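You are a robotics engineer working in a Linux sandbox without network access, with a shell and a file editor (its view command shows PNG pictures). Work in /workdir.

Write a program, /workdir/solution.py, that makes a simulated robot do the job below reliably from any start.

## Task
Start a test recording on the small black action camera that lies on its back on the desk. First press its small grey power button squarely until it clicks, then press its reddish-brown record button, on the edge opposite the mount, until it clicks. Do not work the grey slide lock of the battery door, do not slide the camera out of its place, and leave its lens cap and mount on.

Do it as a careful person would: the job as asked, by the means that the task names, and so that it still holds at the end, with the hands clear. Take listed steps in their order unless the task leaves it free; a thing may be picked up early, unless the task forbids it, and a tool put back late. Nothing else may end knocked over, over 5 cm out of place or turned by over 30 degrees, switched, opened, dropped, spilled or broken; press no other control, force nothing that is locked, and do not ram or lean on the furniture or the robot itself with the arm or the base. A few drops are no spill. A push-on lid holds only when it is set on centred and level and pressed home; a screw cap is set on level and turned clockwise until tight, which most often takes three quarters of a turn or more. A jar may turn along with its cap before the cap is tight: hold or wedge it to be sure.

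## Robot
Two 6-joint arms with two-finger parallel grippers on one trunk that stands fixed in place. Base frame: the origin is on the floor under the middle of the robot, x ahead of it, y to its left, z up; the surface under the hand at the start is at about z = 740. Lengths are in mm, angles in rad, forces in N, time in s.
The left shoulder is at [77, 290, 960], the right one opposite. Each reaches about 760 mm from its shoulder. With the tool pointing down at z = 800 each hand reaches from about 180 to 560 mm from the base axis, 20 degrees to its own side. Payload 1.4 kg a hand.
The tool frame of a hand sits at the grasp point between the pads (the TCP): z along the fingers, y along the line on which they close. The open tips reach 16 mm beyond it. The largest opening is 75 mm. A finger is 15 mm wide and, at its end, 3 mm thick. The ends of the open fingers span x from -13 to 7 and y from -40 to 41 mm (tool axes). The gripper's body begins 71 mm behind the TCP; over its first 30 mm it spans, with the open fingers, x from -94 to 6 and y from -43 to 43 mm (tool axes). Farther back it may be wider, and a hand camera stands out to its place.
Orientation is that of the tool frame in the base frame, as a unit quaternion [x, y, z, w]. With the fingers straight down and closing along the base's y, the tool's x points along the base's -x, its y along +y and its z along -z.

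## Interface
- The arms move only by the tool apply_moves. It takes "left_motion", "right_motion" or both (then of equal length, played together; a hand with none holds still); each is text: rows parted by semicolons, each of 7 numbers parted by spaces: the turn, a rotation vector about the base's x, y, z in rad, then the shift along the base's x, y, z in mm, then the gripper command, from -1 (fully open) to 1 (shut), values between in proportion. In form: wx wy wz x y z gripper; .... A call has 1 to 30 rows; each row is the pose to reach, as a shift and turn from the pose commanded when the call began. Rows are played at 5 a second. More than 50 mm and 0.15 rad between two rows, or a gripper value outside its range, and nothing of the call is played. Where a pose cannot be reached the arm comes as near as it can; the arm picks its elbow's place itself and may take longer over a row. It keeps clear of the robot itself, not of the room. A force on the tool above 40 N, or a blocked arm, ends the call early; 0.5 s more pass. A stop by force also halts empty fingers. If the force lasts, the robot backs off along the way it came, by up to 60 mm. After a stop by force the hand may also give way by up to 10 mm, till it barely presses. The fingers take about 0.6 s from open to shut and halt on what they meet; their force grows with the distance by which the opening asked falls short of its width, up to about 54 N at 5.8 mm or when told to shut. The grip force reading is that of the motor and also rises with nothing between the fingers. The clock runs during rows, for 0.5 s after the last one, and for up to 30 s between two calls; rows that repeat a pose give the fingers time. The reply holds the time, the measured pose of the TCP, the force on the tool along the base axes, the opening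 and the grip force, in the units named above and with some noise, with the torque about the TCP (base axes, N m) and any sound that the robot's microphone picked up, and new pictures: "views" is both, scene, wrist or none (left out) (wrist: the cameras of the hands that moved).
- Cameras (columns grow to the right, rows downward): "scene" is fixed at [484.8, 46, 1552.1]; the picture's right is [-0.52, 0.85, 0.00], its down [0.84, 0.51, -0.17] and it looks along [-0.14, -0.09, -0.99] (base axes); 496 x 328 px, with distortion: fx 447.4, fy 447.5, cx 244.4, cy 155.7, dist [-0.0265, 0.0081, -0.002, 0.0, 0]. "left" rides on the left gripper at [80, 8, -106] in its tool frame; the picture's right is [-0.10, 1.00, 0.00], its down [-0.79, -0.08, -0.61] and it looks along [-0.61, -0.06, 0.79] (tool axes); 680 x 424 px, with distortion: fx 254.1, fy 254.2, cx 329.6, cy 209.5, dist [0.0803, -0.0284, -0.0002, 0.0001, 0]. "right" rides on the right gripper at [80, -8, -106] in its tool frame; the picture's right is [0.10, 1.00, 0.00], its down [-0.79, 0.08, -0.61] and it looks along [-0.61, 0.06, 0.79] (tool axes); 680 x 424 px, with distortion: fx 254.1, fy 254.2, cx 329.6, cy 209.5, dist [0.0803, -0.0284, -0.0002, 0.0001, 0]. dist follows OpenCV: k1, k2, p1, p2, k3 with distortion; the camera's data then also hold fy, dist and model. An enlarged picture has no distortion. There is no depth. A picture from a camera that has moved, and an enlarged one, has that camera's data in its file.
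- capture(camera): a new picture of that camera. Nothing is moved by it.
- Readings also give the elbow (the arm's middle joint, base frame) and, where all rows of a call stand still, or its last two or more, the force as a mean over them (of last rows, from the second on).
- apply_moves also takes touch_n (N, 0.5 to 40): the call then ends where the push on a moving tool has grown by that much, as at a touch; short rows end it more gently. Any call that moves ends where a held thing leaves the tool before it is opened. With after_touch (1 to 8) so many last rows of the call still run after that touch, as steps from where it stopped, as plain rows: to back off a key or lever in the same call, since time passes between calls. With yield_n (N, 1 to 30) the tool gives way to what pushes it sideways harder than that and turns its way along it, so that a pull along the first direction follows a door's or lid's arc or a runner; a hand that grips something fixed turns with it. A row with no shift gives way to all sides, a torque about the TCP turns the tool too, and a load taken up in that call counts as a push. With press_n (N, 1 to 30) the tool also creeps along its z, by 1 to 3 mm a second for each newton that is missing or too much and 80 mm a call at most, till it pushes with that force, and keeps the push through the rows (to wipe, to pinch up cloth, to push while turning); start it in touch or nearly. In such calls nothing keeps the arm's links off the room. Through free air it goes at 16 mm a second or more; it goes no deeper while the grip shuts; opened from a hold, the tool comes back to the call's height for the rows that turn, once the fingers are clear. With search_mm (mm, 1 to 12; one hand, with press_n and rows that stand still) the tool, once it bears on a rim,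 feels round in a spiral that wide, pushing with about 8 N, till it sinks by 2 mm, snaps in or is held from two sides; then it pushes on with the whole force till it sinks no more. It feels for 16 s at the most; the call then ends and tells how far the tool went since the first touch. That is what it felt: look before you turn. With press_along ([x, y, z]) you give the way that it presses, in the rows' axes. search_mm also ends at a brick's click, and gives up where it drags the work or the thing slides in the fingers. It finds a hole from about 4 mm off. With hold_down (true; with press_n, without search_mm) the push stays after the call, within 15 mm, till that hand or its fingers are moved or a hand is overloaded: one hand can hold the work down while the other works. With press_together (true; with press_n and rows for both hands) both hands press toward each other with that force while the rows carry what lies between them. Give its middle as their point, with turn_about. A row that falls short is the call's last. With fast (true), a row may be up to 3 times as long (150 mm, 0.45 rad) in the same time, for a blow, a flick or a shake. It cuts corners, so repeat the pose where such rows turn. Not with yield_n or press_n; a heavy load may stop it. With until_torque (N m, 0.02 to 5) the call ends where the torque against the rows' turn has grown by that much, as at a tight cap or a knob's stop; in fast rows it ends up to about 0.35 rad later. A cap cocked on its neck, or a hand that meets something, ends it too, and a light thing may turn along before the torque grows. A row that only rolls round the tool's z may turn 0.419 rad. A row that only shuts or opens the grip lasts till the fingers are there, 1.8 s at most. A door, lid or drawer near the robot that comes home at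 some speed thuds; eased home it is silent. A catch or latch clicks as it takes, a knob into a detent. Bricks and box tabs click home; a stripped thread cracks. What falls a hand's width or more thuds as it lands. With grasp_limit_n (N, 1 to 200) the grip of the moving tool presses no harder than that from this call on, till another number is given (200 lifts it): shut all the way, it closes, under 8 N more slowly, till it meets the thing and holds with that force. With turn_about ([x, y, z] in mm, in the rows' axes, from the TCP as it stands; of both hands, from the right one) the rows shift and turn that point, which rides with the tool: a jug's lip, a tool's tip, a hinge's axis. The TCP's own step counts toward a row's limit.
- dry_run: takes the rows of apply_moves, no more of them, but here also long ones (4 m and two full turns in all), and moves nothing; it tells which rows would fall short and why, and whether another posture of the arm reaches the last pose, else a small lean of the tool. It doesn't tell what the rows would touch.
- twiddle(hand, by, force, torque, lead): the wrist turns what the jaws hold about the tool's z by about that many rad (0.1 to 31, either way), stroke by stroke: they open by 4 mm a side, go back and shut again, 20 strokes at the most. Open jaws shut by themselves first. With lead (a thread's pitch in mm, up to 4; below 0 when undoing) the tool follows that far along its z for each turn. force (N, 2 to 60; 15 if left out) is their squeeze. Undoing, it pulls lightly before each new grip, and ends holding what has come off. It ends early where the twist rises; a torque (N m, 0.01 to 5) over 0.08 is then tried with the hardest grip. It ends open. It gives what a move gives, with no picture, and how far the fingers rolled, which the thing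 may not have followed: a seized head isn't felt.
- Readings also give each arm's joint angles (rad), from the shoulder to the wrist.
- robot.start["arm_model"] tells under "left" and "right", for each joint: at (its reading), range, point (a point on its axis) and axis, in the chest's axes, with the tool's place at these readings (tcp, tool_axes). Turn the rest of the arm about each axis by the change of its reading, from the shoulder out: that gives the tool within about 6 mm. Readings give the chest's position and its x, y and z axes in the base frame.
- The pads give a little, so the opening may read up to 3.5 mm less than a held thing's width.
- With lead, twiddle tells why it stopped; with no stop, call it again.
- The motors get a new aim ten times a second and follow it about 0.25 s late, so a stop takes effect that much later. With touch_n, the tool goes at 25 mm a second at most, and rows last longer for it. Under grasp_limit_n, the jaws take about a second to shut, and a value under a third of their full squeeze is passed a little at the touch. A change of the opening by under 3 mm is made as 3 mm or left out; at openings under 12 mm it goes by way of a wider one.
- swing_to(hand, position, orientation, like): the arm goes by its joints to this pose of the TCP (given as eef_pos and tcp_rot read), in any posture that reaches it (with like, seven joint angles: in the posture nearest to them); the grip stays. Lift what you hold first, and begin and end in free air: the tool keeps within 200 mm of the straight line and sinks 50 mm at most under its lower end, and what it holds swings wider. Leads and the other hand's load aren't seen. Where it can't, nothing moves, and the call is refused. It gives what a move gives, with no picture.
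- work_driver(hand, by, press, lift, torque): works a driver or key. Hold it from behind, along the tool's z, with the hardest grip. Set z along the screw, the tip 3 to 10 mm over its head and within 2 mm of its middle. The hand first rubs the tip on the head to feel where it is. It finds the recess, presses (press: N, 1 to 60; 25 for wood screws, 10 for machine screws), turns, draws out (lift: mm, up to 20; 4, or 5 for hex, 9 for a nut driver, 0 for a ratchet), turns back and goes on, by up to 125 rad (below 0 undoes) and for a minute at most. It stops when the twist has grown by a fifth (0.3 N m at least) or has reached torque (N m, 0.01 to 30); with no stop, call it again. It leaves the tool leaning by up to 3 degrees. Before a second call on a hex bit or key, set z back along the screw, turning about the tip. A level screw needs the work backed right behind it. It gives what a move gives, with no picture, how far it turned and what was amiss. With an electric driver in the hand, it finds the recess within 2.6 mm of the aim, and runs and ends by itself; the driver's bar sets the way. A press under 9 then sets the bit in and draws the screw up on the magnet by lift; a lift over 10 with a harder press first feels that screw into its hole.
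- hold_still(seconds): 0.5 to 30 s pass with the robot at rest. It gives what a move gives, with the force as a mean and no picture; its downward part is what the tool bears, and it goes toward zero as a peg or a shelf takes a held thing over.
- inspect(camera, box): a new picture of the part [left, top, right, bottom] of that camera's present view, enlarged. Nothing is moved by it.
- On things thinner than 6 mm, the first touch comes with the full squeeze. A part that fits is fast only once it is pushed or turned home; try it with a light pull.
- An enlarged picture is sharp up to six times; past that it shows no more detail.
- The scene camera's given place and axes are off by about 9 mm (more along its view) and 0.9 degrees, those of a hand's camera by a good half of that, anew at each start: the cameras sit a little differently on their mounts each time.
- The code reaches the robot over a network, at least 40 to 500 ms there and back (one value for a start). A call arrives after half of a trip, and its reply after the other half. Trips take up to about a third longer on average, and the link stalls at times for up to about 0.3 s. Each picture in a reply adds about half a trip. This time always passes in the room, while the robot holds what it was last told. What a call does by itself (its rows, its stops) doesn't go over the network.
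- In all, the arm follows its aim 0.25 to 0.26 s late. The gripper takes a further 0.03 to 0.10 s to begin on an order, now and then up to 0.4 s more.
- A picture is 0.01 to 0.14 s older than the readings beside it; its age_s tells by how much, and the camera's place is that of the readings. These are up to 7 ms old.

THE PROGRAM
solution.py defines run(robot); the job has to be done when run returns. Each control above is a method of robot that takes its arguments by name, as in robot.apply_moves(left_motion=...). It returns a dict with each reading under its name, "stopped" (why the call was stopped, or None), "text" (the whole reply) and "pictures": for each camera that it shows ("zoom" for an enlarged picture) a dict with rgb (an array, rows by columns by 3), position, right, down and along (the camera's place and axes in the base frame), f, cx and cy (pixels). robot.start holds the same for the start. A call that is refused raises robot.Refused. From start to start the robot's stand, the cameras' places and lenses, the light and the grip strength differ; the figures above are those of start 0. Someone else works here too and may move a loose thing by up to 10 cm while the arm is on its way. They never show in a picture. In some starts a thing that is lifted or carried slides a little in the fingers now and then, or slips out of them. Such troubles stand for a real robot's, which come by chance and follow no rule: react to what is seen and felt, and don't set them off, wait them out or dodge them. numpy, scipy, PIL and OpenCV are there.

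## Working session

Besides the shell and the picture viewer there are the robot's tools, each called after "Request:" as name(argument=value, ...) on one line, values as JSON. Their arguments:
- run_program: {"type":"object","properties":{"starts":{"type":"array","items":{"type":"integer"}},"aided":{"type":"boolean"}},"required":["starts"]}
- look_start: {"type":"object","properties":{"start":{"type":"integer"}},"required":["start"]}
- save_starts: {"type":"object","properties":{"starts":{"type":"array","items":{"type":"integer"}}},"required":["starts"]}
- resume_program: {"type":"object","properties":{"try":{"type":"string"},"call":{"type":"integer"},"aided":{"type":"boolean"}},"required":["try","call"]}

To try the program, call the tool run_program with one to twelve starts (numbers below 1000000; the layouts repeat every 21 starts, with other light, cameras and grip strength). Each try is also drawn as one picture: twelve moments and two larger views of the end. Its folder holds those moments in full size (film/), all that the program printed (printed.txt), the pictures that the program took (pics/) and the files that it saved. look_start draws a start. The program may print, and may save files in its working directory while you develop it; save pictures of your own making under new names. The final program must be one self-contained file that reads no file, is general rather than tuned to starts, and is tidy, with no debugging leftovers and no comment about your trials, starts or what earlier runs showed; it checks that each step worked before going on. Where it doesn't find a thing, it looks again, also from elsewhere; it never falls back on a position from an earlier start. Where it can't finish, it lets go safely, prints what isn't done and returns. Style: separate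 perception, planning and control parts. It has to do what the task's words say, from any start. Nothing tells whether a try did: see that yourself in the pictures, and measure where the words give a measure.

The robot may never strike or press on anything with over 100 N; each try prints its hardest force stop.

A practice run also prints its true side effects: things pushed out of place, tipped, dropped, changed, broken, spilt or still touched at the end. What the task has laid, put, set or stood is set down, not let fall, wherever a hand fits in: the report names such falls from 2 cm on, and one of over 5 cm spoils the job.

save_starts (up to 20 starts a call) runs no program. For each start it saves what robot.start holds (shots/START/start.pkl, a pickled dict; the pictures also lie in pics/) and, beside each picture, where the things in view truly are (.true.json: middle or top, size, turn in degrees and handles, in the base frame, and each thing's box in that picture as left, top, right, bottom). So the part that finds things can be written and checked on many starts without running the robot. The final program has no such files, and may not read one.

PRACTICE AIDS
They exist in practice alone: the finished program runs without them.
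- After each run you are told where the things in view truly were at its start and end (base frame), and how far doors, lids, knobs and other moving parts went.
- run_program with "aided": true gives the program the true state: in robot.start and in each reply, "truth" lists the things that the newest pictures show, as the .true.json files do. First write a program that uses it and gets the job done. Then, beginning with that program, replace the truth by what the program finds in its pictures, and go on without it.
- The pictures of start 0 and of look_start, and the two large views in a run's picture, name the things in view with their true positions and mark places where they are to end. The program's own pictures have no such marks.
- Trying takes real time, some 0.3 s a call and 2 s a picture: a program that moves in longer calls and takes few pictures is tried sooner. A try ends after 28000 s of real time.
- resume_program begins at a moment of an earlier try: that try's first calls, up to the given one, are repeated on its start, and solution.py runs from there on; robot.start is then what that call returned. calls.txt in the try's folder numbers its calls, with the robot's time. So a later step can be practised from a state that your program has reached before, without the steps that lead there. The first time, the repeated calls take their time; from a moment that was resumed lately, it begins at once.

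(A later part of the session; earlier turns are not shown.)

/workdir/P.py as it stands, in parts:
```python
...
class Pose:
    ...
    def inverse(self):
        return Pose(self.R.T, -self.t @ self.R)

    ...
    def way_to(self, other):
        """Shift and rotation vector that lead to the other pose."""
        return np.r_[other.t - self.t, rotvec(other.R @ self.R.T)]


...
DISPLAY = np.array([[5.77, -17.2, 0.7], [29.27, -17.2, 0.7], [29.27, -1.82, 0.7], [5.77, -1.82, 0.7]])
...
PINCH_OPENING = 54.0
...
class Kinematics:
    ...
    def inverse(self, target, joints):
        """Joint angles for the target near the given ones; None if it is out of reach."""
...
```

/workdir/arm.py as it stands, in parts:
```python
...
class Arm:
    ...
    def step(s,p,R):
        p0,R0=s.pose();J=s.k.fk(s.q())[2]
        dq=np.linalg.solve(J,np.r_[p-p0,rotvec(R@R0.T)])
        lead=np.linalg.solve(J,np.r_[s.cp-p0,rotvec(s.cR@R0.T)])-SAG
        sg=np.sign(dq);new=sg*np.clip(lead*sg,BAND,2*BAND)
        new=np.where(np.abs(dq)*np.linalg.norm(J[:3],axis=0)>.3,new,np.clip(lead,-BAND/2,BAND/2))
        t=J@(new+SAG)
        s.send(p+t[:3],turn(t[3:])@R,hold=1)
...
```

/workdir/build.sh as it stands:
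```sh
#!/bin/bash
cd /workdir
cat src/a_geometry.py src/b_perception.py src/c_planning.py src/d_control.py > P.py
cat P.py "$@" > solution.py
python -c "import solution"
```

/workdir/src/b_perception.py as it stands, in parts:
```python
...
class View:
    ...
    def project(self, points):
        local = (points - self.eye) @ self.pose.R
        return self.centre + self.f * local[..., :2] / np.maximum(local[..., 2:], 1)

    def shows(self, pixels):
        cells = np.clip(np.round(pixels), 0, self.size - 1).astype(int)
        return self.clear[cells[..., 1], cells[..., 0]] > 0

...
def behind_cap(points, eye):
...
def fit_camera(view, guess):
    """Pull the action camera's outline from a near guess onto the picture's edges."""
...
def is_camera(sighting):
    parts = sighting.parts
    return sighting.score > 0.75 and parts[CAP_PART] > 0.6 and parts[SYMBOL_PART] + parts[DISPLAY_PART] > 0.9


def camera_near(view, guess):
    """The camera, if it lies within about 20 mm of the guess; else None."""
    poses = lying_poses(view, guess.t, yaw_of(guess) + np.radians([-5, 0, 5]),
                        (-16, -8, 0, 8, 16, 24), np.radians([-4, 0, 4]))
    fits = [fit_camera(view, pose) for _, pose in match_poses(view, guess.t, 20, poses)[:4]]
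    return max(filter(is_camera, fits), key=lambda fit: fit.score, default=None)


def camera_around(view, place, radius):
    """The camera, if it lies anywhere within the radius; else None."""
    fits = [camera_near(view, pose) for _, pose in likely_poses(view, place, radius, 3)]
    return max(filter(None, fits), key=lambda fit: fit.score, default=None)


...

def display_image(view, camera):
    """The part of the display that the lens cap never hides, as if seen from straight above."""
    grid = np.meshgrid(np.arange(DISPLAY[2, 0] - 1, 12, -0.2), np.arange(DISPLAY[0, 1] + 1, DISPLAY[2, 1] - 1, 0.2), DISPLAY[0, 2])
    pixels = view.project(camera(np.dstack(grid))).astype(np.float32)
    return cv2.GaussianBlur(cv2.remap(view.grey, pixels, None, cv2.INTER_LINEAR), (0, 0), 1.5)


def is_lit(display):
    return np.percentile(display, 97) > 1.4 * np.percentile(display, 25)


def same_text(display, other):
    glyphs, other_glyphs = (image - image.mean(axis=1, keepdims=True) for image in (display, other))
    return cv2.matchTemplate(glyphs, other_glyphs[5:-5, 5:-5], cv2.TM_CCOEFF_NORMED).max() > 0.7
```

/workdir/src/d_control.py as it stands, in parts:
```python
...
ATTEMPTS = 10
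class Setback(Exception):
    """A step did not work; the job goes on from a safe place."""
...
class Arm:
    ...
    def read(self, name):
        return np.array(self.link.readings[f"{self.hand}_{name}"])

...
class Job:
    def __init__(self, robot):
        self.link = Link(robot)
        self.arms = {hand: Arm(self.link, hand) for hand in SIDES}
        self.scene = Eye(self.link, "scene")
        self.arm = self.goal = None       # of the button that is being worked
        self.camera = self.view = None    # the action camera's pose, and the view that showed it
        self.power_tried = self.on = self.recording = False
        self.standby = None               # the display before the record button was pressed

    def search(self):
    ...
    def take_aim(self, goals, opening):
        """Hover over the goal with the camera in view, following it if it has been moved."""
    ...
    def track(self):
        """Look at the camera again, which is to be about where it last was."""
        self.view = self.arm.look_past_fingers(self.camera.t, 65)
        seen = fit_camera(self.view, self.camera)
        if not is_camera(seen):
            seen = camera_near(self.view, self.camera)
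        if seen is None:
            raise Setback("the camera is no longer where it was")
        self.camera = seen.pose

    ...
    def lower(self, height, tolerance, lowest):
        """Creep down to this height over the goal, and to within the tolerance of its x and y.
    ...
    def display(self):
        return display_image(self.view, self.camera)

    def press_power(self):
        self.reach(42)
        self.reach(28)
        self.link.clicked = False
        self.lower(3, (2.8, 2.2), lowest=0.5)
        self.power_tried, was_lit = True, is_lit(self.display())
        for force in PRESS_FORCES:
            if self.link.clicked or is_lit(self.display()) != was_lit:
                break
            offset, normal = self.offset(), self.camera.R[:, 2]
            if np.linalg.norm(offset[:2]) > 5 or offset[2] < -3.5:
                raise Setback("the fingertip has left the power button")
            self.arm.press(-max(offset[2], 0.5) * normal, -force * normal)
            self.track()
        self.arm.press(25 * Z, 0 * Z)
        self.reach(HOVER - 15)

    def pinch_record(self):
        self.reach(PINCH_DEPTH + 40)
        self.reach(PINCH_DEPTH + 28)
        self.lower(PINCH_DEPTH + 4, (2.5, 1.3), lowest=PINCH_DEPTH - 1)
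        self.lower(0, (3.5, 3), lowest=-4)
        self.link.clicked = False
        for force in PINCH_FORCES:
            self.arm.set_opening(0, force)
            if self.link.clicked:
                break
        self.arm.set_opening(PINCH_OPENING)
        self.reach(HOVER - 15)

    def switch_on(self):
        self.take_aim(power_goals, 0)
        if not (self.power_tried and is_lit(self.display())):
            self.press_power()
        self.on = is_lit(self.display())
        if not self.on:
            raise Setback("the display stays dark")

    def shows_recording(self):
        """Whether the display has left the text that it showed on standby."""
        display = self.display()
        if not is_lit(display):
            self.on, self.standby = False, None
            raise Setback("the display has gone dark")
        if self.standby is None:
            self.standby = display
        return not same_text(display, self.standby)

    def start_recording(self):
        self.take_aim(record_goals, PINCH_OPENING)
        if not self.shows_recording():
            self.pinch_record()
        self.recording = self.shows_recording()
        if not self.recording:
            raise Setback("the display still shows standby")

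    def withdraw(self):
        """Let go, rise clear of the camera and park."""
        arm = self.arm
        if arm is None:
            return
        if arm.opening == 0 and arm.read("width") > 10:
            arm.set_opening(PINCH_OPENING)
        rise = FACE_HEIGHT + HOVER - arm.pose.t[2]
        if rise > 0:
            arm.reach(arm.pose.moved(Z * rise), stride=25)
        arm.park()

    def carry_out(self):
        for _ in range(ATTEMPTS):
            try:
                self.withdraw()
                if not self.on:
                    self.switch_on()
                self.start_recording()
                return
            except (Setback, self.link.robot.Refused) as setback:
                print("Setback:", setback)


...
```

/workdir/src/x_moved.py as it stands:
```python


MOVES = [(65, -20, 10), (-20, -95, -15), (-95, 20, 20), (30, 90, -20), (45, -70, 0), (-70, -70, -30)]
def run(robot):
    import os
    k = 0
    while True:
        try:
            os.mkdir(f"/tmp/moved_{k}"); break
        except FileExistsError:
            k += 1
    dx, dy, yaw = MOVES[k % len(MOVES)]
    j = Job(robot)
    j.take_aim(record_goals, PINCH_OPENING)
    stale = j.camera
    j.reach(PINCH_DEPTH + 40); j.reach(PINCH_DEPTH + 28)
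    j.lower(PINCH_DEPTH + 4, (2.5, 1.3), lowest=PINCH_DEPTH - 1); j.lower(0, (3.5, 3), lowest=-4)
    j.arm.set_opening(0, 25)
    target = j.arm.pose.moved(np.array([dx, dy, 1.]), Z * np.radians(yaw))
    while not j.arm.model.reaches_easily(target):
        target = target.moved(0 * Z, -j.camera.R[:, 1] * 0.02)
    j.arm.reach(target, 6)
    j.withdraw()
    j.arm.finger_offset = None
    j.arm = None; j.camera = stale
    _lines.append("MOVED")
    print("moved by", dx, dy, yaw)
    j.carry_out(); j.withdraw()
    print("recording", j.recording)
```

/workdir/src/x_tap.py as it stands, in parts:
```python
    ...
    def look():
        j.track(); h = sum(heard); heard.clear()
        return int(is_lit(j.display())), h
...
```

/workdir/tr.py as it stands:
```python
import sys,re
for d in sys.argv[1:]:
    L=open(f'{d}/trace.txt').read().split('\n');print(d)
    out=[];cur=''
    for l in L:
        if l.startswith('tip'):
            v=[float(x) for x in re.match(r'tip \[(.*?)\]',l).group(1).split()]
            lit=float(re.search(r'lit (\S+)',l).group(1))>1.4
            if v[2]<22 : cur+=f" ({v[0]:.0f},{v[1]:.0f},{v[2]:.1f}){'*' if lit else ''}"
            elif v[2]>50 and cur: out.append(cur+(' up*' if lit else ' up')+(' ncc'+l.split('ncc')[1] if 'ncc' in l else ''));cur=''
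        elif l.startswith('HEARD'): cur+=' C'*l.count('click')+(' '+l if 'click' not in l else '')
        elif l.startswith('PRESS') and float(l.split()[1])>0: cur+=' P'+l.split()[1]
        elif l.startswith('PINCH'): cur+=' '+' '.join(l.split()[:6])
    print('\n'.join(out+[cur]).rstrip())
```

View /workdir/pics/z.png

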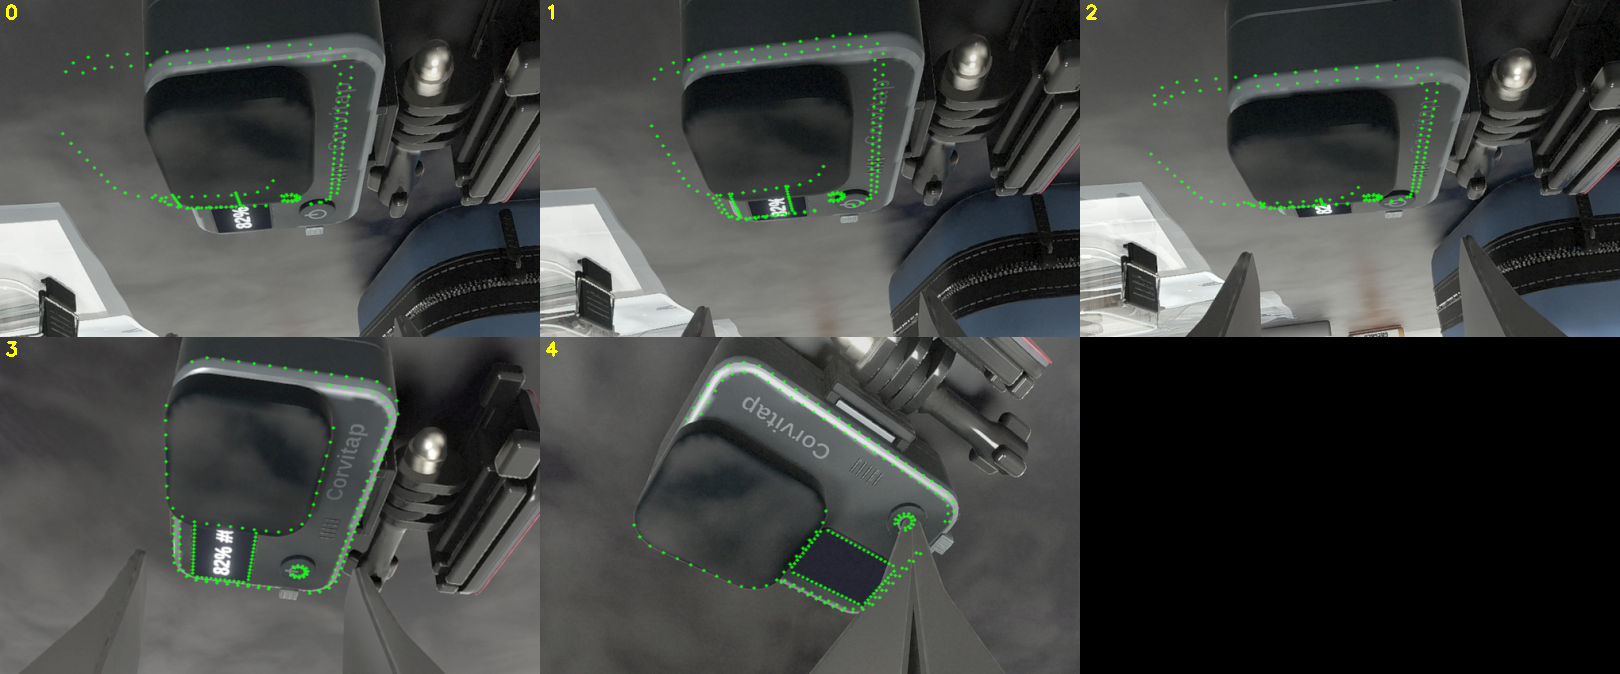

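```bash
cd /workdir && python - <<'E'
p='src/b_perception.py'; s=open(p).read()
s=s.replace('''def camera_around(view, place, radius):''','''def camera_still_at(view, last):
    """The camera about where it last was, also if much of it is hidden by now; else None."""
    seen = fit_camera(view, last)
    way = last.way_to(seen.pose)
    unmoved = seen.score > 0.55 and np.linalg.norm(way[:3]) < 4 and abs(way[5]) < 0.05
    return seen if unmoved or is_camera(seen) else camera_near(view, last)


def camera_around(view, place, radius):''')
a=s.index("def display_image"); b=s.index("def is_lit")
s=s[:a]+'''def display_image(view, camera):
    """The display away from the lens cap, as if seen from straight above; hidden parts are dark."""
    across, down = np.arange(DISPLAY[2, 0] - 1, 12, -0.2), np.arange(DISPLAY[0, 1] + 1, DISPLAY[2, 1] - 1, 0.2)
    grid = np.dstack(np.meshgrid(across, down, DISPLAY[0, 2]))
    pixels = view.project(camera(grid)).astype(np.float32)
    hidden = ~view.shows(pixels) | behind_cap(grid.reshape(-1, 3), camera.inverse()(view.eye)).reshape(grid.shape[:2])
    image = cv2.GaussianBlur(cv2.remap(view.grey, pixels, None, cv2.INTER_LINEAR), (0, 0), 1.5)
    return np.where(hidden, np.percentile(image, 10), image).astype(np.float32)


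'''+s[b:]
s=s.replace("cv2.TM_CCOEFF_NORMED).max() > 0.7","cv2.TM_CCOEFF_NORMED).max() > 0.5")
open(p,'w').write(s)
p='src/d_control.py'; s=open(p).read()
s=s.replace('''        seen = fit_camera(self.view, self.camera)
        if not is_camera(seen):
            seen = camera_near(self.view, self.camera)
''','''        seen = camera_still_at(self.view, self.camera)
''')
s=s.replace('''-force * normal)
            self.track()
''','''-force * normal)
            if not self.link.clicked:
                self.track()
''')
open(p,'w').write(s)
E
sed -i 's/^MOVES = .*/MOVES = [(65, -20, 10), (-20, -95, -15), (70, 0, 0), (45, -70, 0)]/' src/x_moved.py; rm -rf /tmp/moved_*; ./build.sh src/x_moved.py src/z_dev.py
```

```text
(no output)
```

Request:
run_program(starts=[1,5,10,13], aided=true)

```text
start 1: the program ran to its end; ended at 151 s after 101 calls; force stops 0; side effects: camera was pushed out of place; picture: runs/020_start1/film.png
truly, at the start (base frame, mm): camera power button middle [570.0, 92.0, 768.0], slid to -0.0 (shut 0.0, open 1.0); camera record button middle [565.0, 59.0, 752.0], slid to -0.0 (shut 0.0, open 1.0); black lens cap middle [533.0, 76.0, 771.0], turned -3.0 degrees; fitted adhesive base middle [552.0, 138.0, 758.0], turned -6.0 degrees; mount buckle middle [553.0, 131.0, 757.0], turned to 0.0 degrees (shut 0.0, open 50.0); tilting camera mount middle [551.0, 116.0, 756.0], turned -3.0 degrees; action camera middle [549.0, 84.0, 757.0], turned -3.0 degrees; mount thumb screw middle [574.0, 118.0, 757.0], turned to 0.0 degrees (shut 0.0, open 180.0); blue storage case zip middle [685.0, 157.0, 766.0], slid to 104.0 (shut 104.0, open 0.0); black storage case zip middle [620.0, -195.0, 767.0], slid to 0.0 (shut 104.0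, open 0.0); parcel scale tare button middle [634.0, 415.0, 759.0], slid to -0.0 (shut 0.0, open 2.0); blue storage case lid middle [754.0, 204.0, 799.0], turned to -0.0 degrees (shut 0.0, open 180.0); blue storage case middle [753.0, 204.0, 758.0], turned -94.0 degrees; housing buckle middle [695.0, -81.0, 757.0], turned to 0.0 degrees (shut 0.0, open -50.0); housing thumb screw middle [700.0, -55.0, 757.0], turned to 0.0 degrees (shut 0.0, open 180.0); housing latch middle [731.0, -19.0, 754.0], turned to -0.0 degrees (shut 0.0, open 80.0)
truly, at the end (base frame, mm): camera power button middle [640.0, 94.0, 768.0], slid to -0.0 (shut 0.0, open 1.0); camera record button middle [636.0, 61.0, 752.0], slid to -0.0 (shut 0.0, open 1.0); black storage case zip middle [620.0, -195.0, 767.0], slid to 0.0 (shut 104.0, open 0.0); parcel scale tare button middle [634.0, 415.0, 759.0], slid to -0.0 (shut 0.0, open 2.0); fitted adhesive base middle [619.0, 139.0, 758.0], turned -3.0 degrees; mount buckle middle [621.0, 132.0, 757.0], turned to 0.0 degrees (shut 0.0, open 50.0); black lens cap middle [604.0, 76.0, 771.0], turned 0.0 degrees; tilting camera mount middle [619.0, 117.0, 756.0], turned 0.0 degrees; action camera middle [619.0, 85.0, 757.0], turned 0.0 degrees; mount thumb screw middle [642.0, 120.0, 757.0], turned to 0.0 degrees (shut 0.0, open 180.0)
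truly, parts that move: camera power button slides from 0 (shut) to 1 (open) mm: -0 at the start, -0 to 1.2 on the way, -0 at the end; camera record button slides from 0 (shut) to 1 (open) mm: -0 at the start, -0 to 1.2 on the way, -0 at the end; mount buckle turns from 0 (shut) to 50 (open) degrees: 0 at the start, 0 to 0 on the way, 0 at the end; mount thumb screw turns from 0 (shut) to 180 (open) degrees: 0 at the start, 0 to 0 on the way, 0 at the end; blue storage case zip slides from 104 (shut) to 0 (open) mm: 104 at the start, 104 to 104 on the way, 104 at the end; black storage case zip slides from 104 (shut) to 0 (open) mm: 0 at the start, 0 to 0 on the way, 0 at the end; parcel scale tare button slides from 0 (shut) to 2 (open) mm: -0 at the start, -0 to -0 on the way, -0 at the end; blue storage case lid turns from 0 (shut) to 180 (open) degrees: -0 at the start, -0 to -0 on the way, -0 at the end
moved by 70 0 0
recording True

start 5: the program ran to its end; ended at 159 s after 132 calls; force stops 0; side effects: camera was pushed out of place; picture: runs/020_start5/film.png
truly, at the start (base frame, mm): black storage case zip middle [620.0, -245.0, 767.0], slid to 0.0 (shut 104.0, open 0.0); black lens cap middle [533.0, 26.0, 771.0], turned -3.0 degrees; fitted adhesive base middle [552.0, 88.0, 758.0], turned -6.0 degrees; mount buckle middle [553.0, 81.0, 757.0], turned to 0.0 degrees (shut 0.0, open 50.0); tilting camera mount middle [551.0, 66.0, 756.0], turned -3.0 degrees; action camera middle [549.0, 34.0, 757.0], turned -3.0 degrees; mount thumb screw middle [574.0, 68.0, 757.0], turned to 0.0 degrees (shut 0.0, open 180.0); housing buckle middle [695.0, -131.0, 757.0], turned to 0.0 degrees (shut 0.0, open -50.0); black storage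 case middle [693.0, -284.0, 758.0], turned -80.0 degrees; housing thumb screw middle [700.0, -105.0, 757.0], turned to 0.0 degrees (shut 0.0, open 180.0); contents leaflet middle [714.0, -227.0, 740.0], its own corners [[662.0, -189.0, 740.0], [661.0, -263.0, 740.0], [766.0, -264.0, 740.0], [767.0, -190.0, 741.0]], 100% lying open; steel pin middle [701.0, -322.0, 747.0], turned -70.0 degrees; grey lens cloth middle [728.0, -122.0, 741.0], its own corners [[678.0, -53.0, 741.0], [672.0, -186.0, 743.0], [777.0, -191.0, 742.0], [784.0, -57.0, 741.0]], 100% lying open; clear cloth sleeve middle [728.0, -117.0, 741.0]; blue storage case zip middle [685.0, 107.0, 766.0], slid to 104.0 (shut 104.0, open 0.0); clear dive housing middle [732.0, -112.0, 764.0], turned -78.0 degrees
truly, at the end (base frame, mm): camera power button middle [626.0, -24.0, 768.0], slid to -0.0 (shut 0.0, open 1.0); camera record button middle [621.0, -57.0, 752.0], slid to -0.0 (shut 0.0, open 1.0); black storage case zip middle [620.0, -245.0, 767.0], slid to 0.0 (shut 104.0, open 0.0); parcel scale tare button middle [634.0, 365.0, 759.0], slid to -0.0 (shut 0.0, open 2.0); black lens cap middle [589.0, -41.0, 771.0], turned -1.0 degrees
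truly, parts that move: black storage case zip slides from 104 (shut) to 0 (open) mm: 0 at the start, 0 to 0 on the way, 0 at the end; mount buckle turns from 0 (shut) to 50 (open) degrees: 0 at the start, 0 to 0 on the way, 0 at the end; mount thumb screw turns from 0 (shut) to 180 (open) degrees: 0 at the start, 0 to 0 on the way, 0 at the end; housing buckle turns from 0 (shut) to -50 (open) degrees: 0 at the start, 0 to 0 on the way, 0 at the end; housing thumb screw turns from 0 (shut) to 180 (open) degrees: 0 at the start, 0 to 0 on the way, 0 at the end; blue storage case zip slides from 104 (shut) to 0 (open) mm: 104 at the start, 104 to 104 on the way, 104 at the end; parcel scale tare button slides from 0 (shut) to 2 (open) mm: -0 at the start, -0 to -0 on the way, -0 at the end; camera power button slides from 0 (shut) to 1 (open) mm: -0 at the start, -0 to 1.2 on the way, -0 at the end
moved by 45 -70 0
Setback: the camera is no longer where it was
recording True

start 10: the program ran to its end; ended at 164 s after 141 calls; force stops 0; side effects: camera was pushed out of place; picture: runs/020_start10/film.png
truly, at the start (base frame, mm): camera power button middle [570.0, 92.0, 768.0], slid to -0.0 (shut 0.0, open 1.0); black lens cap middle [533.0, 76.0, 771.0], turned -3.0 degrees; fitted adhesive base middle [552.0, 138.0, 758.0], turned -6.0 degrees; mount buckle middle [553.0, 131.0, 757.0], turned to 0.0 degrees (shut 0.0, open 50.0); tilting camera mount middle [551.0, 116.0, 756.0], turned -3.0 degrees; action camera middle [549.0, 84.0, 757.0], turned -3.0 degrees; mount thumb screw middle [574.0, 118.0, 757.0], turned to 0.0 degrees (shut 0.0, open 180.0); black storage case zip middle [620.0, -195.0, 767.0], slid to 0.0 (shut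 104.0, open 0.0); blue storage case zip middle [685.0, 157.0, 766.0], slid to 104.0 (shut 104.0, open 0.0); housing buckle middle [695.0, -81.0, 757.0], turned to 0.0 degrees (shut 0.0, open -50.0); parcel scale tare button middle [634.0, 415.0, 759.0], slid to -0.0 (shut 0.0, open 2.0); housing thumb screw middle [700.0, -55.0, 757.0], turned to 0.0 degrees (shut 0.0, open 180.0); black storage case middle [693.0, -234.0, 758.0], turned -80.0 degrees; contents leaflet middle [714.0, -177.0, 740.0], its own corners [[662.0, -139.0, 740.0], [661.0, -213.0, 740.0], [766.0, -214.0, 740.0], [767.0, -140.0, 741.0]], 100% lying open
truly, at the end (base frame, mm): camera power button middle [639.0, 74.0, 768.0], slid to -0.0 (shut 0.0, open 1.0); black storage case zip middle [620.0, -195.0, 767.0], slid to 0.0 (shut 104.0, open 0.0); parcel scale tare button middle [634.0, 415.0, 759.0], slid to -0.0 (shut 0.0, open 2.0); fitted adhesive base middle [612.0, 115.0, 758.0], turned 5.0 degrees; mount buckle middle [615.0, 109.0, 757.0], turned to 0.1 degrees (shut 0.0, open 50.0); tilting camera mount middle [615.0, 94.0, 756.0], turned 8.0 degrees; black lens cap middle [606.0, 51.0, 771.0], turned 8.0 degrees
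truly, parts that move: camera power button slides from 0 (shut) to 1 (open) mm: -0 at the start, -0 to 1.2 on the way, -0 at the end; mount buckle turns from 0 (shut) to 50 (open) degrees: 0 at the start, 0 to 0.1 on the way, 0.1 at the end; mount thumb screw turns from 0 (shut) to 180 (open) degrees: 0 at the start, 0 to 0 on the way, 0 at the end; black storage case zip slides from 104 (shut) to 0 (open) mm: 0 at the start, 0 to 0 on the way, 0 at the end; blue storage case zip slides from 104 (shut) to 0 (open) mm: 104 at the start, 104 to 104 on the way, 104 at the end; housing buckle turns from 0 (shut) to -50 (open) degrees: 0 at the start, 0 to 0 on the way, 0 at the end; parcel scale tare button slides from 0 (shut) to 2 (open) mm: -0 at the start, -0 to -0 on the way, -0 at the end; housing thumb screw turns from 0 (shut) to 180 (open) degrees: 0 at the start, 0 to 0 on the way, 0 at the end
moved by 65 -20 10
Setback: the camera is no longer where it was
Setback: the fingers did not get to their place
Setback: the display still shows standby
recording True

start 13: the program ran to its end; ended at 147 s after 118 calls; force stops 0; side effects: camera was pushed out of place; picture: runs/020_start13/film.png
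truly, at the start (base frame, mm): camera power button middle [570.0, 42.0, 768.0], slid to -0.0 (shut 0.0, open 1.0); fitted adhesive base middle [552.0, 88.0, 758.0], turned -6.0 degrees; mount buckle middle [553.0, 81.0, 757.0], turned to 0.0 degrees (shut 0.0, open 50.0); black lens cap middle [533.0, 26.0, 771.0], turned -3.0 degrees; tilting camera mount middle [551.0, 66.0, 756.0], turned -3.0 degrees; action camera middle [549.0, 34.0, 757.0], turned -3.0 degrees; mount thumb screw middle [574.0, 68.0, 757.0], turned to 0.0 degrees (shut 0.0, open 180.0); parcel scale tare button middle [634.0, 365.0, 759.0], slid to -0.0 (shut 0.0, open 2.0); blue storage case zip middle [685.0, 107.0, 766.0], slid to 104.0 (shut 104.0, open 0.0); blue storage case lid middle [754.0, 154.0, 799.0], turned to -0.0 degrees (shut 0.0, open 180.0); blue storage case middle [753.0, 154.0, 758.0], turned -94.0 degrees
truly, at the end (base frame, mm): camera power button middle [557.0, -48.0, 768.0], slid to -0.0 (shut 0.0, open 1.0); camera record button middle [544.0, -79.0, 752.0], slid to -0.0 (shut 0.0, open 1.0); black lens cap middle [517.0, -55.0, 771.0], turned -17.0 degrees; black storage case zip middle [620.0, -245.0, 767.0], slid to 0.0 (shut 104.0, open 0.0); action camera middle [534.0, -51.0, 757.0], turned -17.0 degrees; parcel scale tare button middle [634.0, 365.0, 759.0], slid to -0.0 (shut 0.0, open 2.0); battery door slide lock middle [569.0, -52.0, 766.0], slid to -0.0 (shut 0.0, open 5.0); tilting camera mount middle [544.0, -20.0, 756.0], turned -17.0 degrees; mount thumb screw middle [567.0, -24.0, 757.0], turned to 0.0 degrees (shut 0.0, open 180.0); mount buckle middle [550.0, -6.0, 757.0], turned to 0.0 degrees (shut 0.0, open 50.0); fitted adhesive base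 middle [550.0, 1.0, 758.0], turned -20.0 degrees
truly, parts that move: camera power button slides from 0 (shut) to 1 (open) mm: -0 at the start, -0 to 1.2 on the way, -0 at the end; mount buckle turns from 0 (shut) to 50 (open) degrees: 0 at the start, 0 to 0 on the way, 0 at the end; mount thumb screw turns from 0 (shut) to 180 (open) degrees: 0 at the start, 0 to 0 on the way, 0 at the end; parcel scale tare button slides from 0 (shut) to 2 (open) mm: -0 at the start, -0 to -0 on the way, -0 at the end; blue storage case zip slides from 104 (shut) to 0 (open) mm: 104 at the start, 104 to 104 on the way, 104 at the end; blue storage case lid turns from 0 (shut) to 180 (open) degrees: -0 at the start, -0 to -0 on the way, -0 at the end; black storage case zip slides from 104 (shut) to 0 (open) mm: 0 at the start, 0 to 0 on the way, 0 at the end; battery door slide lock slides from 0 (shut) to 5 (open) mm: 0 at the start, 0 to 0 on the way, -0 at the end
moved by -20 -95 -15
recording True
```

```bash
cd /workdir && python tr.py runs/020_*; for d in runs/020_*; do echo $d; grep -h -E "AIM|SEARCH|MOVED" $d/trace.txt | tr '\n' ' '; echo; done
```

```text
runs/020_start1
 (2,0,20.6) (-0,1,16.8) (-1,1,14.2) (1,-0,10.6) (1,-1,6.2) (2,-1,3.8) (-2,1,-1.9) C PINCH 25 w 45.9 f 25.0 up
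 (-0,0,16.0) (-1,0,10.2) (0,1,8.1) (1,0,5.3) (-1,0,1.3) C P5.5 up*
 (-1,1,17.7)* (-1,1,15.9)* (0,-0,10.5)* (-0,0,5.4)* (1,1,1.6) (1,1,0.2) C PINCH 5 w 46.2 f 5.4 up* ncc 0.30
runs/020_start10
 (0,0,17.4) (1,0,17.5) (-2,1,12.8) (-1,0,11.9) (-1,-0,4.8) (0,-0,1.2) C PINCH 25 w 45.9 f 21.5 up
 (-2,-0,16.5) (-0,-1,8.9) (2,-0,8.0) (-1,0,0.3) C P5.5 up*
 (-1,1,15.5) (0,-1,10.7) up* ncc 0.87
 (-0,-1,20.9)* (3,-1,21.1) (3,-1,16.1) (1,-0,16.7) (-3,2,11.2) up* ncc 0.85
 (0,-0,16.0) (-0,0,6.9) (0,-0,0.7) C PINCH 5 w 46.2 f 5.6 up* ncc 0.61
runs/020_start13
 (1,-1,19.7) (1,-0,17.6) (-3,1,11.7) (1,-1,11.5) (1,-1,8.4)* (1,-1,5.2)* (-0,-1,1.8)* (0,-0,-0.7)* C PINCH 25 w 45.9 f 22.0 up
 (1,1,16.3) (-0,1,10.6) (-1,-0,5.9) (1,0,5.3) (1,1,4.5) (-0,-0,0.9) C P5.5 up*
 (-1,-0,19.6)* (0,1,17.0)* (-1,-1,13.7)* (0,-0,8.5)* (1,1,5.4)* (0,-0,1.4)* (1,0,-1.6)* C PINCH 5 w 46.2 f 6.6 up* ncc 0.18
runs/020_start5
 (-1,-1,20.1) (2,-1,19.9) (1,-0,16.0) (-0,0,8.1)* (-1,0,3.2)* (2,-1,2.9)* (-0,-0,-0.5)* C PINCH 25 w 46.1 f 21.5 up
 (1,-1,20.4) (0,-0,13.5) (1,-0,9.6) (2,-1,9.4) (1,-1,8.1) (-0,-0,0.8) C P5.5 up*
 (-1,-0,21.4)* (1,1,18.8)* (-1,-0,14.8) (-0,1,9.1) (1,2,7.1) (-1,1,3.4) up* ncc 0.88
 (-2,0,19.1)* (1,1,14.5)* (0,-1,7.1)* (-1,-0,1.3)* (0,1,1.1)* C PINCH 5 w 46.1 f 6.2 up* ncc 0.26
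runs/020_start1
SEARCH [546.9  90.7 762.3] AIM left 24 [549.3  82.6 772.2] MOVED AIM left 26 [616.4  78.6 769.7] AIM left 38 [621.4  84.4 773.5] 
runs/020_start10
SEARCH [550.7  86.  771.4] AIM left 26 [540.7  80.3 773.4] MOVED AIM left 28 [615.7  61.8 776. ] AIM left 46 [610.7  59.  769.4] AIM left 42 [611.4  58.1 770.8] AIM left 44 [611.2  58.1 770.2] AIM left 44 [611.5  56.8 770.4] 
runs/020_start13
SEARCH [555.   39.4 756.4] AIM left 32 [544.8  24.1 763.2] MOVED SEARCH [540.2 -45.1 757. ] AIM right 10 [533.1 -42.7 779. ] AIM right 20 [533.  -44.3 779.4] 
runs/020_start5
SEARCH [553.2  32.6 770.9] AIM left 32 [555.2  16.4 774. ] MOVED AIM left 34 [612.8 -41.3 780.2] AIM right 40 [604.2 -34.7 763.4] AIM right 36 [602.9 -32.2 763.8] 
```

```bash
cd /workdir && python - <<'E'
p='src/b_perception.py'; s=open(p).read()
a=s.index("def display_image"); b=s.index("def is_lit")
s=s[:a]+'''def display_image(view, camera):
    """The display away from the lens cap, as if seen from straight above; hidden parts are dark."""
    across, down = np.arange(DISPLAY[2, 0] - 1, 12, -0.2), np.arange(DISPLAY[0, 1] + 1, DISPLAY[2, 1] - 1, 0.2)
    pixels = view.project(camera(np.dstack(np.meshgrid(across, down, DISPLAY[0, 2])))).astype(np.float32)
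    image = cv2.GaussianBlur(cv2.remap(view.grey, pixels, None, cv2.INTER_LINEAR), (0, 0), 1.5)
    image[~view.shows(pixels)] = np.percentile(image, 10)
    return image


'''+s[b:]
s=s.replace("cv2.TM_CCOEFF_NORMED).max() > 0.5","cv2.TM_CCOEFF_NORMED).max() > 0.55")
open(p,'w').write(s)
p='src/d_control.py'; s=open(p).read()
a=s.index("    def switch_on"); b=s.index("    def withdraw")
s=s[:a]+'''    def switch_on(self):
        self.take_aim(power_goals, 0)
        if not (self.power_tried and is_lit(self.display())):
            self.press_power()
        if not is_lit(self.display()):
            raise Setback("the display stays dark")
        self.standby = self.display()

    def shows_recording(self):
        """Whether the display, seen from over the power button again, has left its standby text."""
        self.take_aim(power_goals, self.arm.opening)
        if not is_lit(self.display()):
            self.standby = None
            raise Setback("the display has gone dark")
        return not same_text(self.display(), self.standby)

    def start_recording(self):
        """The record button also stops a recording, so a second try begins with a look."""
        if self.record_tried and self.shows_recording():
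            return
        self.take_aim(record_goals, PINCH_OPENING)
        self.pinch_record()
        if not self.shows_recording():
            raise Setback("the display still shows standby")

'''+s[b:]
s=s.replace('''        self.power_tried = self.on = self.recording = False
        self.standby = None               # the display before the record button was pressed
''','''        self.power_tried = self.record_tried = False
        self.standby = None               # the display of the camera when on, but not recording
''')
s=s.replace('''        self.lower(0, (3.5, 3), lowest=-4)
        self.link.clicked = False
''','''        self.record_tried = True
        self.lower(0, (3.5, 3), lowest=-4)
        self.link.clicked = False
''')
a=s.index("    def carry_out")
s=s[:a]+'''    def persist(self, step, attempts):
        """Try the step until it works, each time from the parked arm; tells whether it did."""
        for _ in range(attempts):
            try:
                self.withdraw()
                step()
                return True
            except (Setback, self.link.robot.Refused) as setback:
                print("Setback:", setback)
        return False

    def both_buttons(self):
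        if self.standby is None:
            self.switch_on()
        self.start_recording()


def run(robot):
    job = Job(robot)
    try:
        recording = job.persist(job.both_buttons, ATTEMPTS)
    finally:
        clear = job.persist(lambda: None, 3)
    if recording:
        print("Done: the camera is on and recording.")
    elif job.standby is not None:
        print("Not done: the camera is on, but no recording was started.")
    else:
        print("Not done: the camera was not switched on, and no recording was started.")
    if not clear:
        print("Not done: the arm could not be parked.")
'''
open(p,'w').write(s)
E
sed -n '/^class Job/,$p' src/d_control.py
```

```text
class Job:
    def __init__(self, robot):
        self.link = Link(robot)
        self.arms = {hand: Arm(self.link, hand) for hand in SIDES}
        self.scene = Eye(self.link, "scene")
        self.arm = self.goal = None       # of the button that is being worked
        self.camera = self.view = None    # the action camera's pose, and the view that showed it
        self.power_tried = self.record_tried = False
        self.standby = None               # the display of the camera when on, but not recording

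    def search(self):
        """Find the action camera from above the scene, else through each hand's camera."""
        for arm in self.arms.values():
            arm.park()
        self.camera = self.scene.scan()
        for hand, arm in self.arms.items():
            if self.camera is None:
                self.arm = arm
                arm.go(lookout_pose(hand))
                self.camera = arm.eye.scan()
                if self.camera is None:
                    arm.park()
        if self.camera is None:
            raise Setback("the camera is not to be seen")

    def take_aim(self, goals, opening):
        """Hover over the goal with the camera in view, following it if it has been moved."""
        for _ in range(4):
            if self.camera is None:
                self.search()
            expected, self.camera = self.camera, None
            models = {hand: arm.model for hand, arm in self.arms.items()}
            plan = choose_plan(goals, expected, models, self.arm and self.arm.hand)
            if plan is None:
                raise Setback("the camera is out of reach")
            if self.arm and self.arm.hand != plan.hand:
                self.arm.park()
            self.arm, self.goal = self.arms[plan.hand], plan.goal
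            self.arm.go(expected @ self.goal.moved(Z * HOVER))
            self.know_fingers()
            if self.arm.opening != opening:
                self.arm.set_opening(opening)
            view = self.arm.look_past_fingers(expected.t, 140)
            seen = camera_around(view, expected.t, 120)
            if seen:
                self.camera = seen.pose
                way = expected.way_to(seen.pose)
                if np.linalg.norm(way[:2]) < 40 and abs(way[5]) < 0.25:
                    return self.reach(HOVER - 15)
        raise Setback("the hand finds the camera in no steady place")

    def know_fingers(self):
        """Measure the fingers once, before another background if they do not stand out."""
        spot = self.arm.aim
        for shift in (0 * Z, -60 * X + 20 * Z, -120 * X + 40 * Z):
            if self.arm.finger_offset is not None:
                break
            self.arm.go(spot.moved(shift))
            if self.arm.measure_fingers():
                self.arm.go(spot)
        if self.arm.finger_offset is None:
            raise Setback("the fingers are not to be made out")

    def track(self):
        """Look at the camera again, which is to be about where it last was."""
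        self.view = self.arm.look_past_fingers(self.camera.t, 65)
        seen = camera_still_at(self.view, self.camera)
        if seen is None:
            raise Setback("the camera is no longer where it was")
        self.camera = seen.pose

    def offset(self):
        """From its goal to the fingertip, in the camera's frame."""
        return (self.camera.inverse() @ self.arm.fingers)(FINGERTIP) - self.goal(FINGERTIP)

    def reach(self, height, stride=10):
        self.arm.reach(self.camera @ self.goal.moved(Z * height) @ self.arm.finger_offset.inverse(), stride)
        self.track()

    def lower(self, height, tolerance, lowest):
        """Creep down to this height over the goal, and to within the tolerance of its x and y.

        The shoulder is never asked to reverse, so each sideways step also sinks a little.
        """
        for _ in range(14):
            offset = self.offset()
            aside, above = offset[:2], offset[2] - height
            if above < 1.2 and np.all(np.abs(aside) < tolerance):
                return
            if offset[2] < lowest or np.any(np.abs(aside) > 1.5 * np.array(tolerance) + 0.4 * (offset[2] - lowest)):
                break
            drop = max(min(above, max(5, 0.5 * above)), 0.5 * np.linalg.norm(aside))
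            self.arm.creep(self.camera.R @ -np.r_[aside, drop])
            self.track()
        raise Setback("the fingers did not get to their place")

    def display(self):
        return display_image(self.view, self.camera)

    def press_power(self):
        self.reach(42)
        self.reach(28)
        self.link.clicked = False
        self.lower(3, (2.8, 2.2), lowest=0.5)
        self.power_tried, was_lit = True, is_lit(self.display())
        for force in PRESS_FORCES:
            if self.link.clicked or is_lit(self.display()) != was_lit:
                break
            offset, normal = self.offset(), self.camera.R[:, 2]
            if np.linalg.norm(offset[:2]) > 5 or offset[2] < -3.5:
                raise Setback("the fingertip has left the power button")
            self.arm.press(-max(offset[2], 0.5) * normal, -force * normal)
            if not self.link.clicked:
                self.track()
        self.arm.press(25 * Z, 0 * Z)
        self.reach(HOVER - 15)

    def pinch_record(self):
        self.reach(PINCH_DEPTH + 40)
        self.reach(PINCH_DEPTH + 28)
        self.lower(PINCH_DEPTH + 4, (2.5, 1.3), lowest=PINCH_DEPTH - 1)
        self.record_tried = True
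        self.lower(0, (3.5, 3), lowest=-4)
        self.link.clicked = False
        for force in PINCH_FORCES:
            self.arm.set_opening(0, force)
            if self.link.clicked:
                break
        self.arm.set_opening(PINCH_OPENING)
        self.reach(HOVER - 15)

    def switch_on(self):
        self.take_aim(power_goals, 0)
        if not (self.power_tried and is_lit(self.display())):
            self.press_power()
        if not is_lit(self.display()):
            raise Setback("the display stays dark")
        self.standby = self.display()

    def shows_recording(self):
        """Whether the display, seen from over the power button again, has left its standby text."""
        self.take_aim(power_goals, self.arm.opening)
        if not is_lit(self.display()):
            self.standby = None
            raise Setback("the display has gone dark")
        return not same_text(self.display(), self.standby)

    def start_recording(self):
        """The record button also stops a recording, so a second try begins with a look."""
        if self.record_tried and self.shows_recording():
            return
        self.take_aim(record_goals, PINCH_OPENING)
        self.pinch_record()
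        if not self.shows_recording():
            raise Setback("the display still shows standby")

    def withdraw(self):
        """Let go, rise clear of the camera and park."""
        arm = self.arm
        if arm is None:
            return
        if arm.opening == 0 and arm.read("width") > 10:
            arm.set_opening(PINCH_OPENING)
        rise = FACE_HEIGHT + HOVER - arm.pose.t[2]
        if rise > 0:
            arm.reach(arm.pose.moved(Z * rise), stride=25)
        arm.park()

    def persist(self, step, attempts):
        """Try the step until it works, each time from the parked arm; tells whether it did."""
        for _ in range(attempts):
            try:
                self.withdraw()
                step()
                return True
            except (Setback, self.link.robot.Refused) as setback:
                print("Setback:", setback)
        return False

    def both_buttons(self):
        if self.standby is None:
            self.switch_on()
        self.start_recording()


def run(robot):
    job = Job(robot)
    try:
        recording = job.persist(job.both_buttons, ATTEMPTS)
    finally:
        clear = job.persist(lambda: None, 3)
    if recording:
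        print("Done: the camera is on and recording.")
    elif job.standby is not None:
        print("Not done: the camera is on, but no recording was started.")
    else:
        print("Not done: the camera was not switched on, and no recording was started.")
    if not clear:
        print("Not done: the arm could not be parked.")
```

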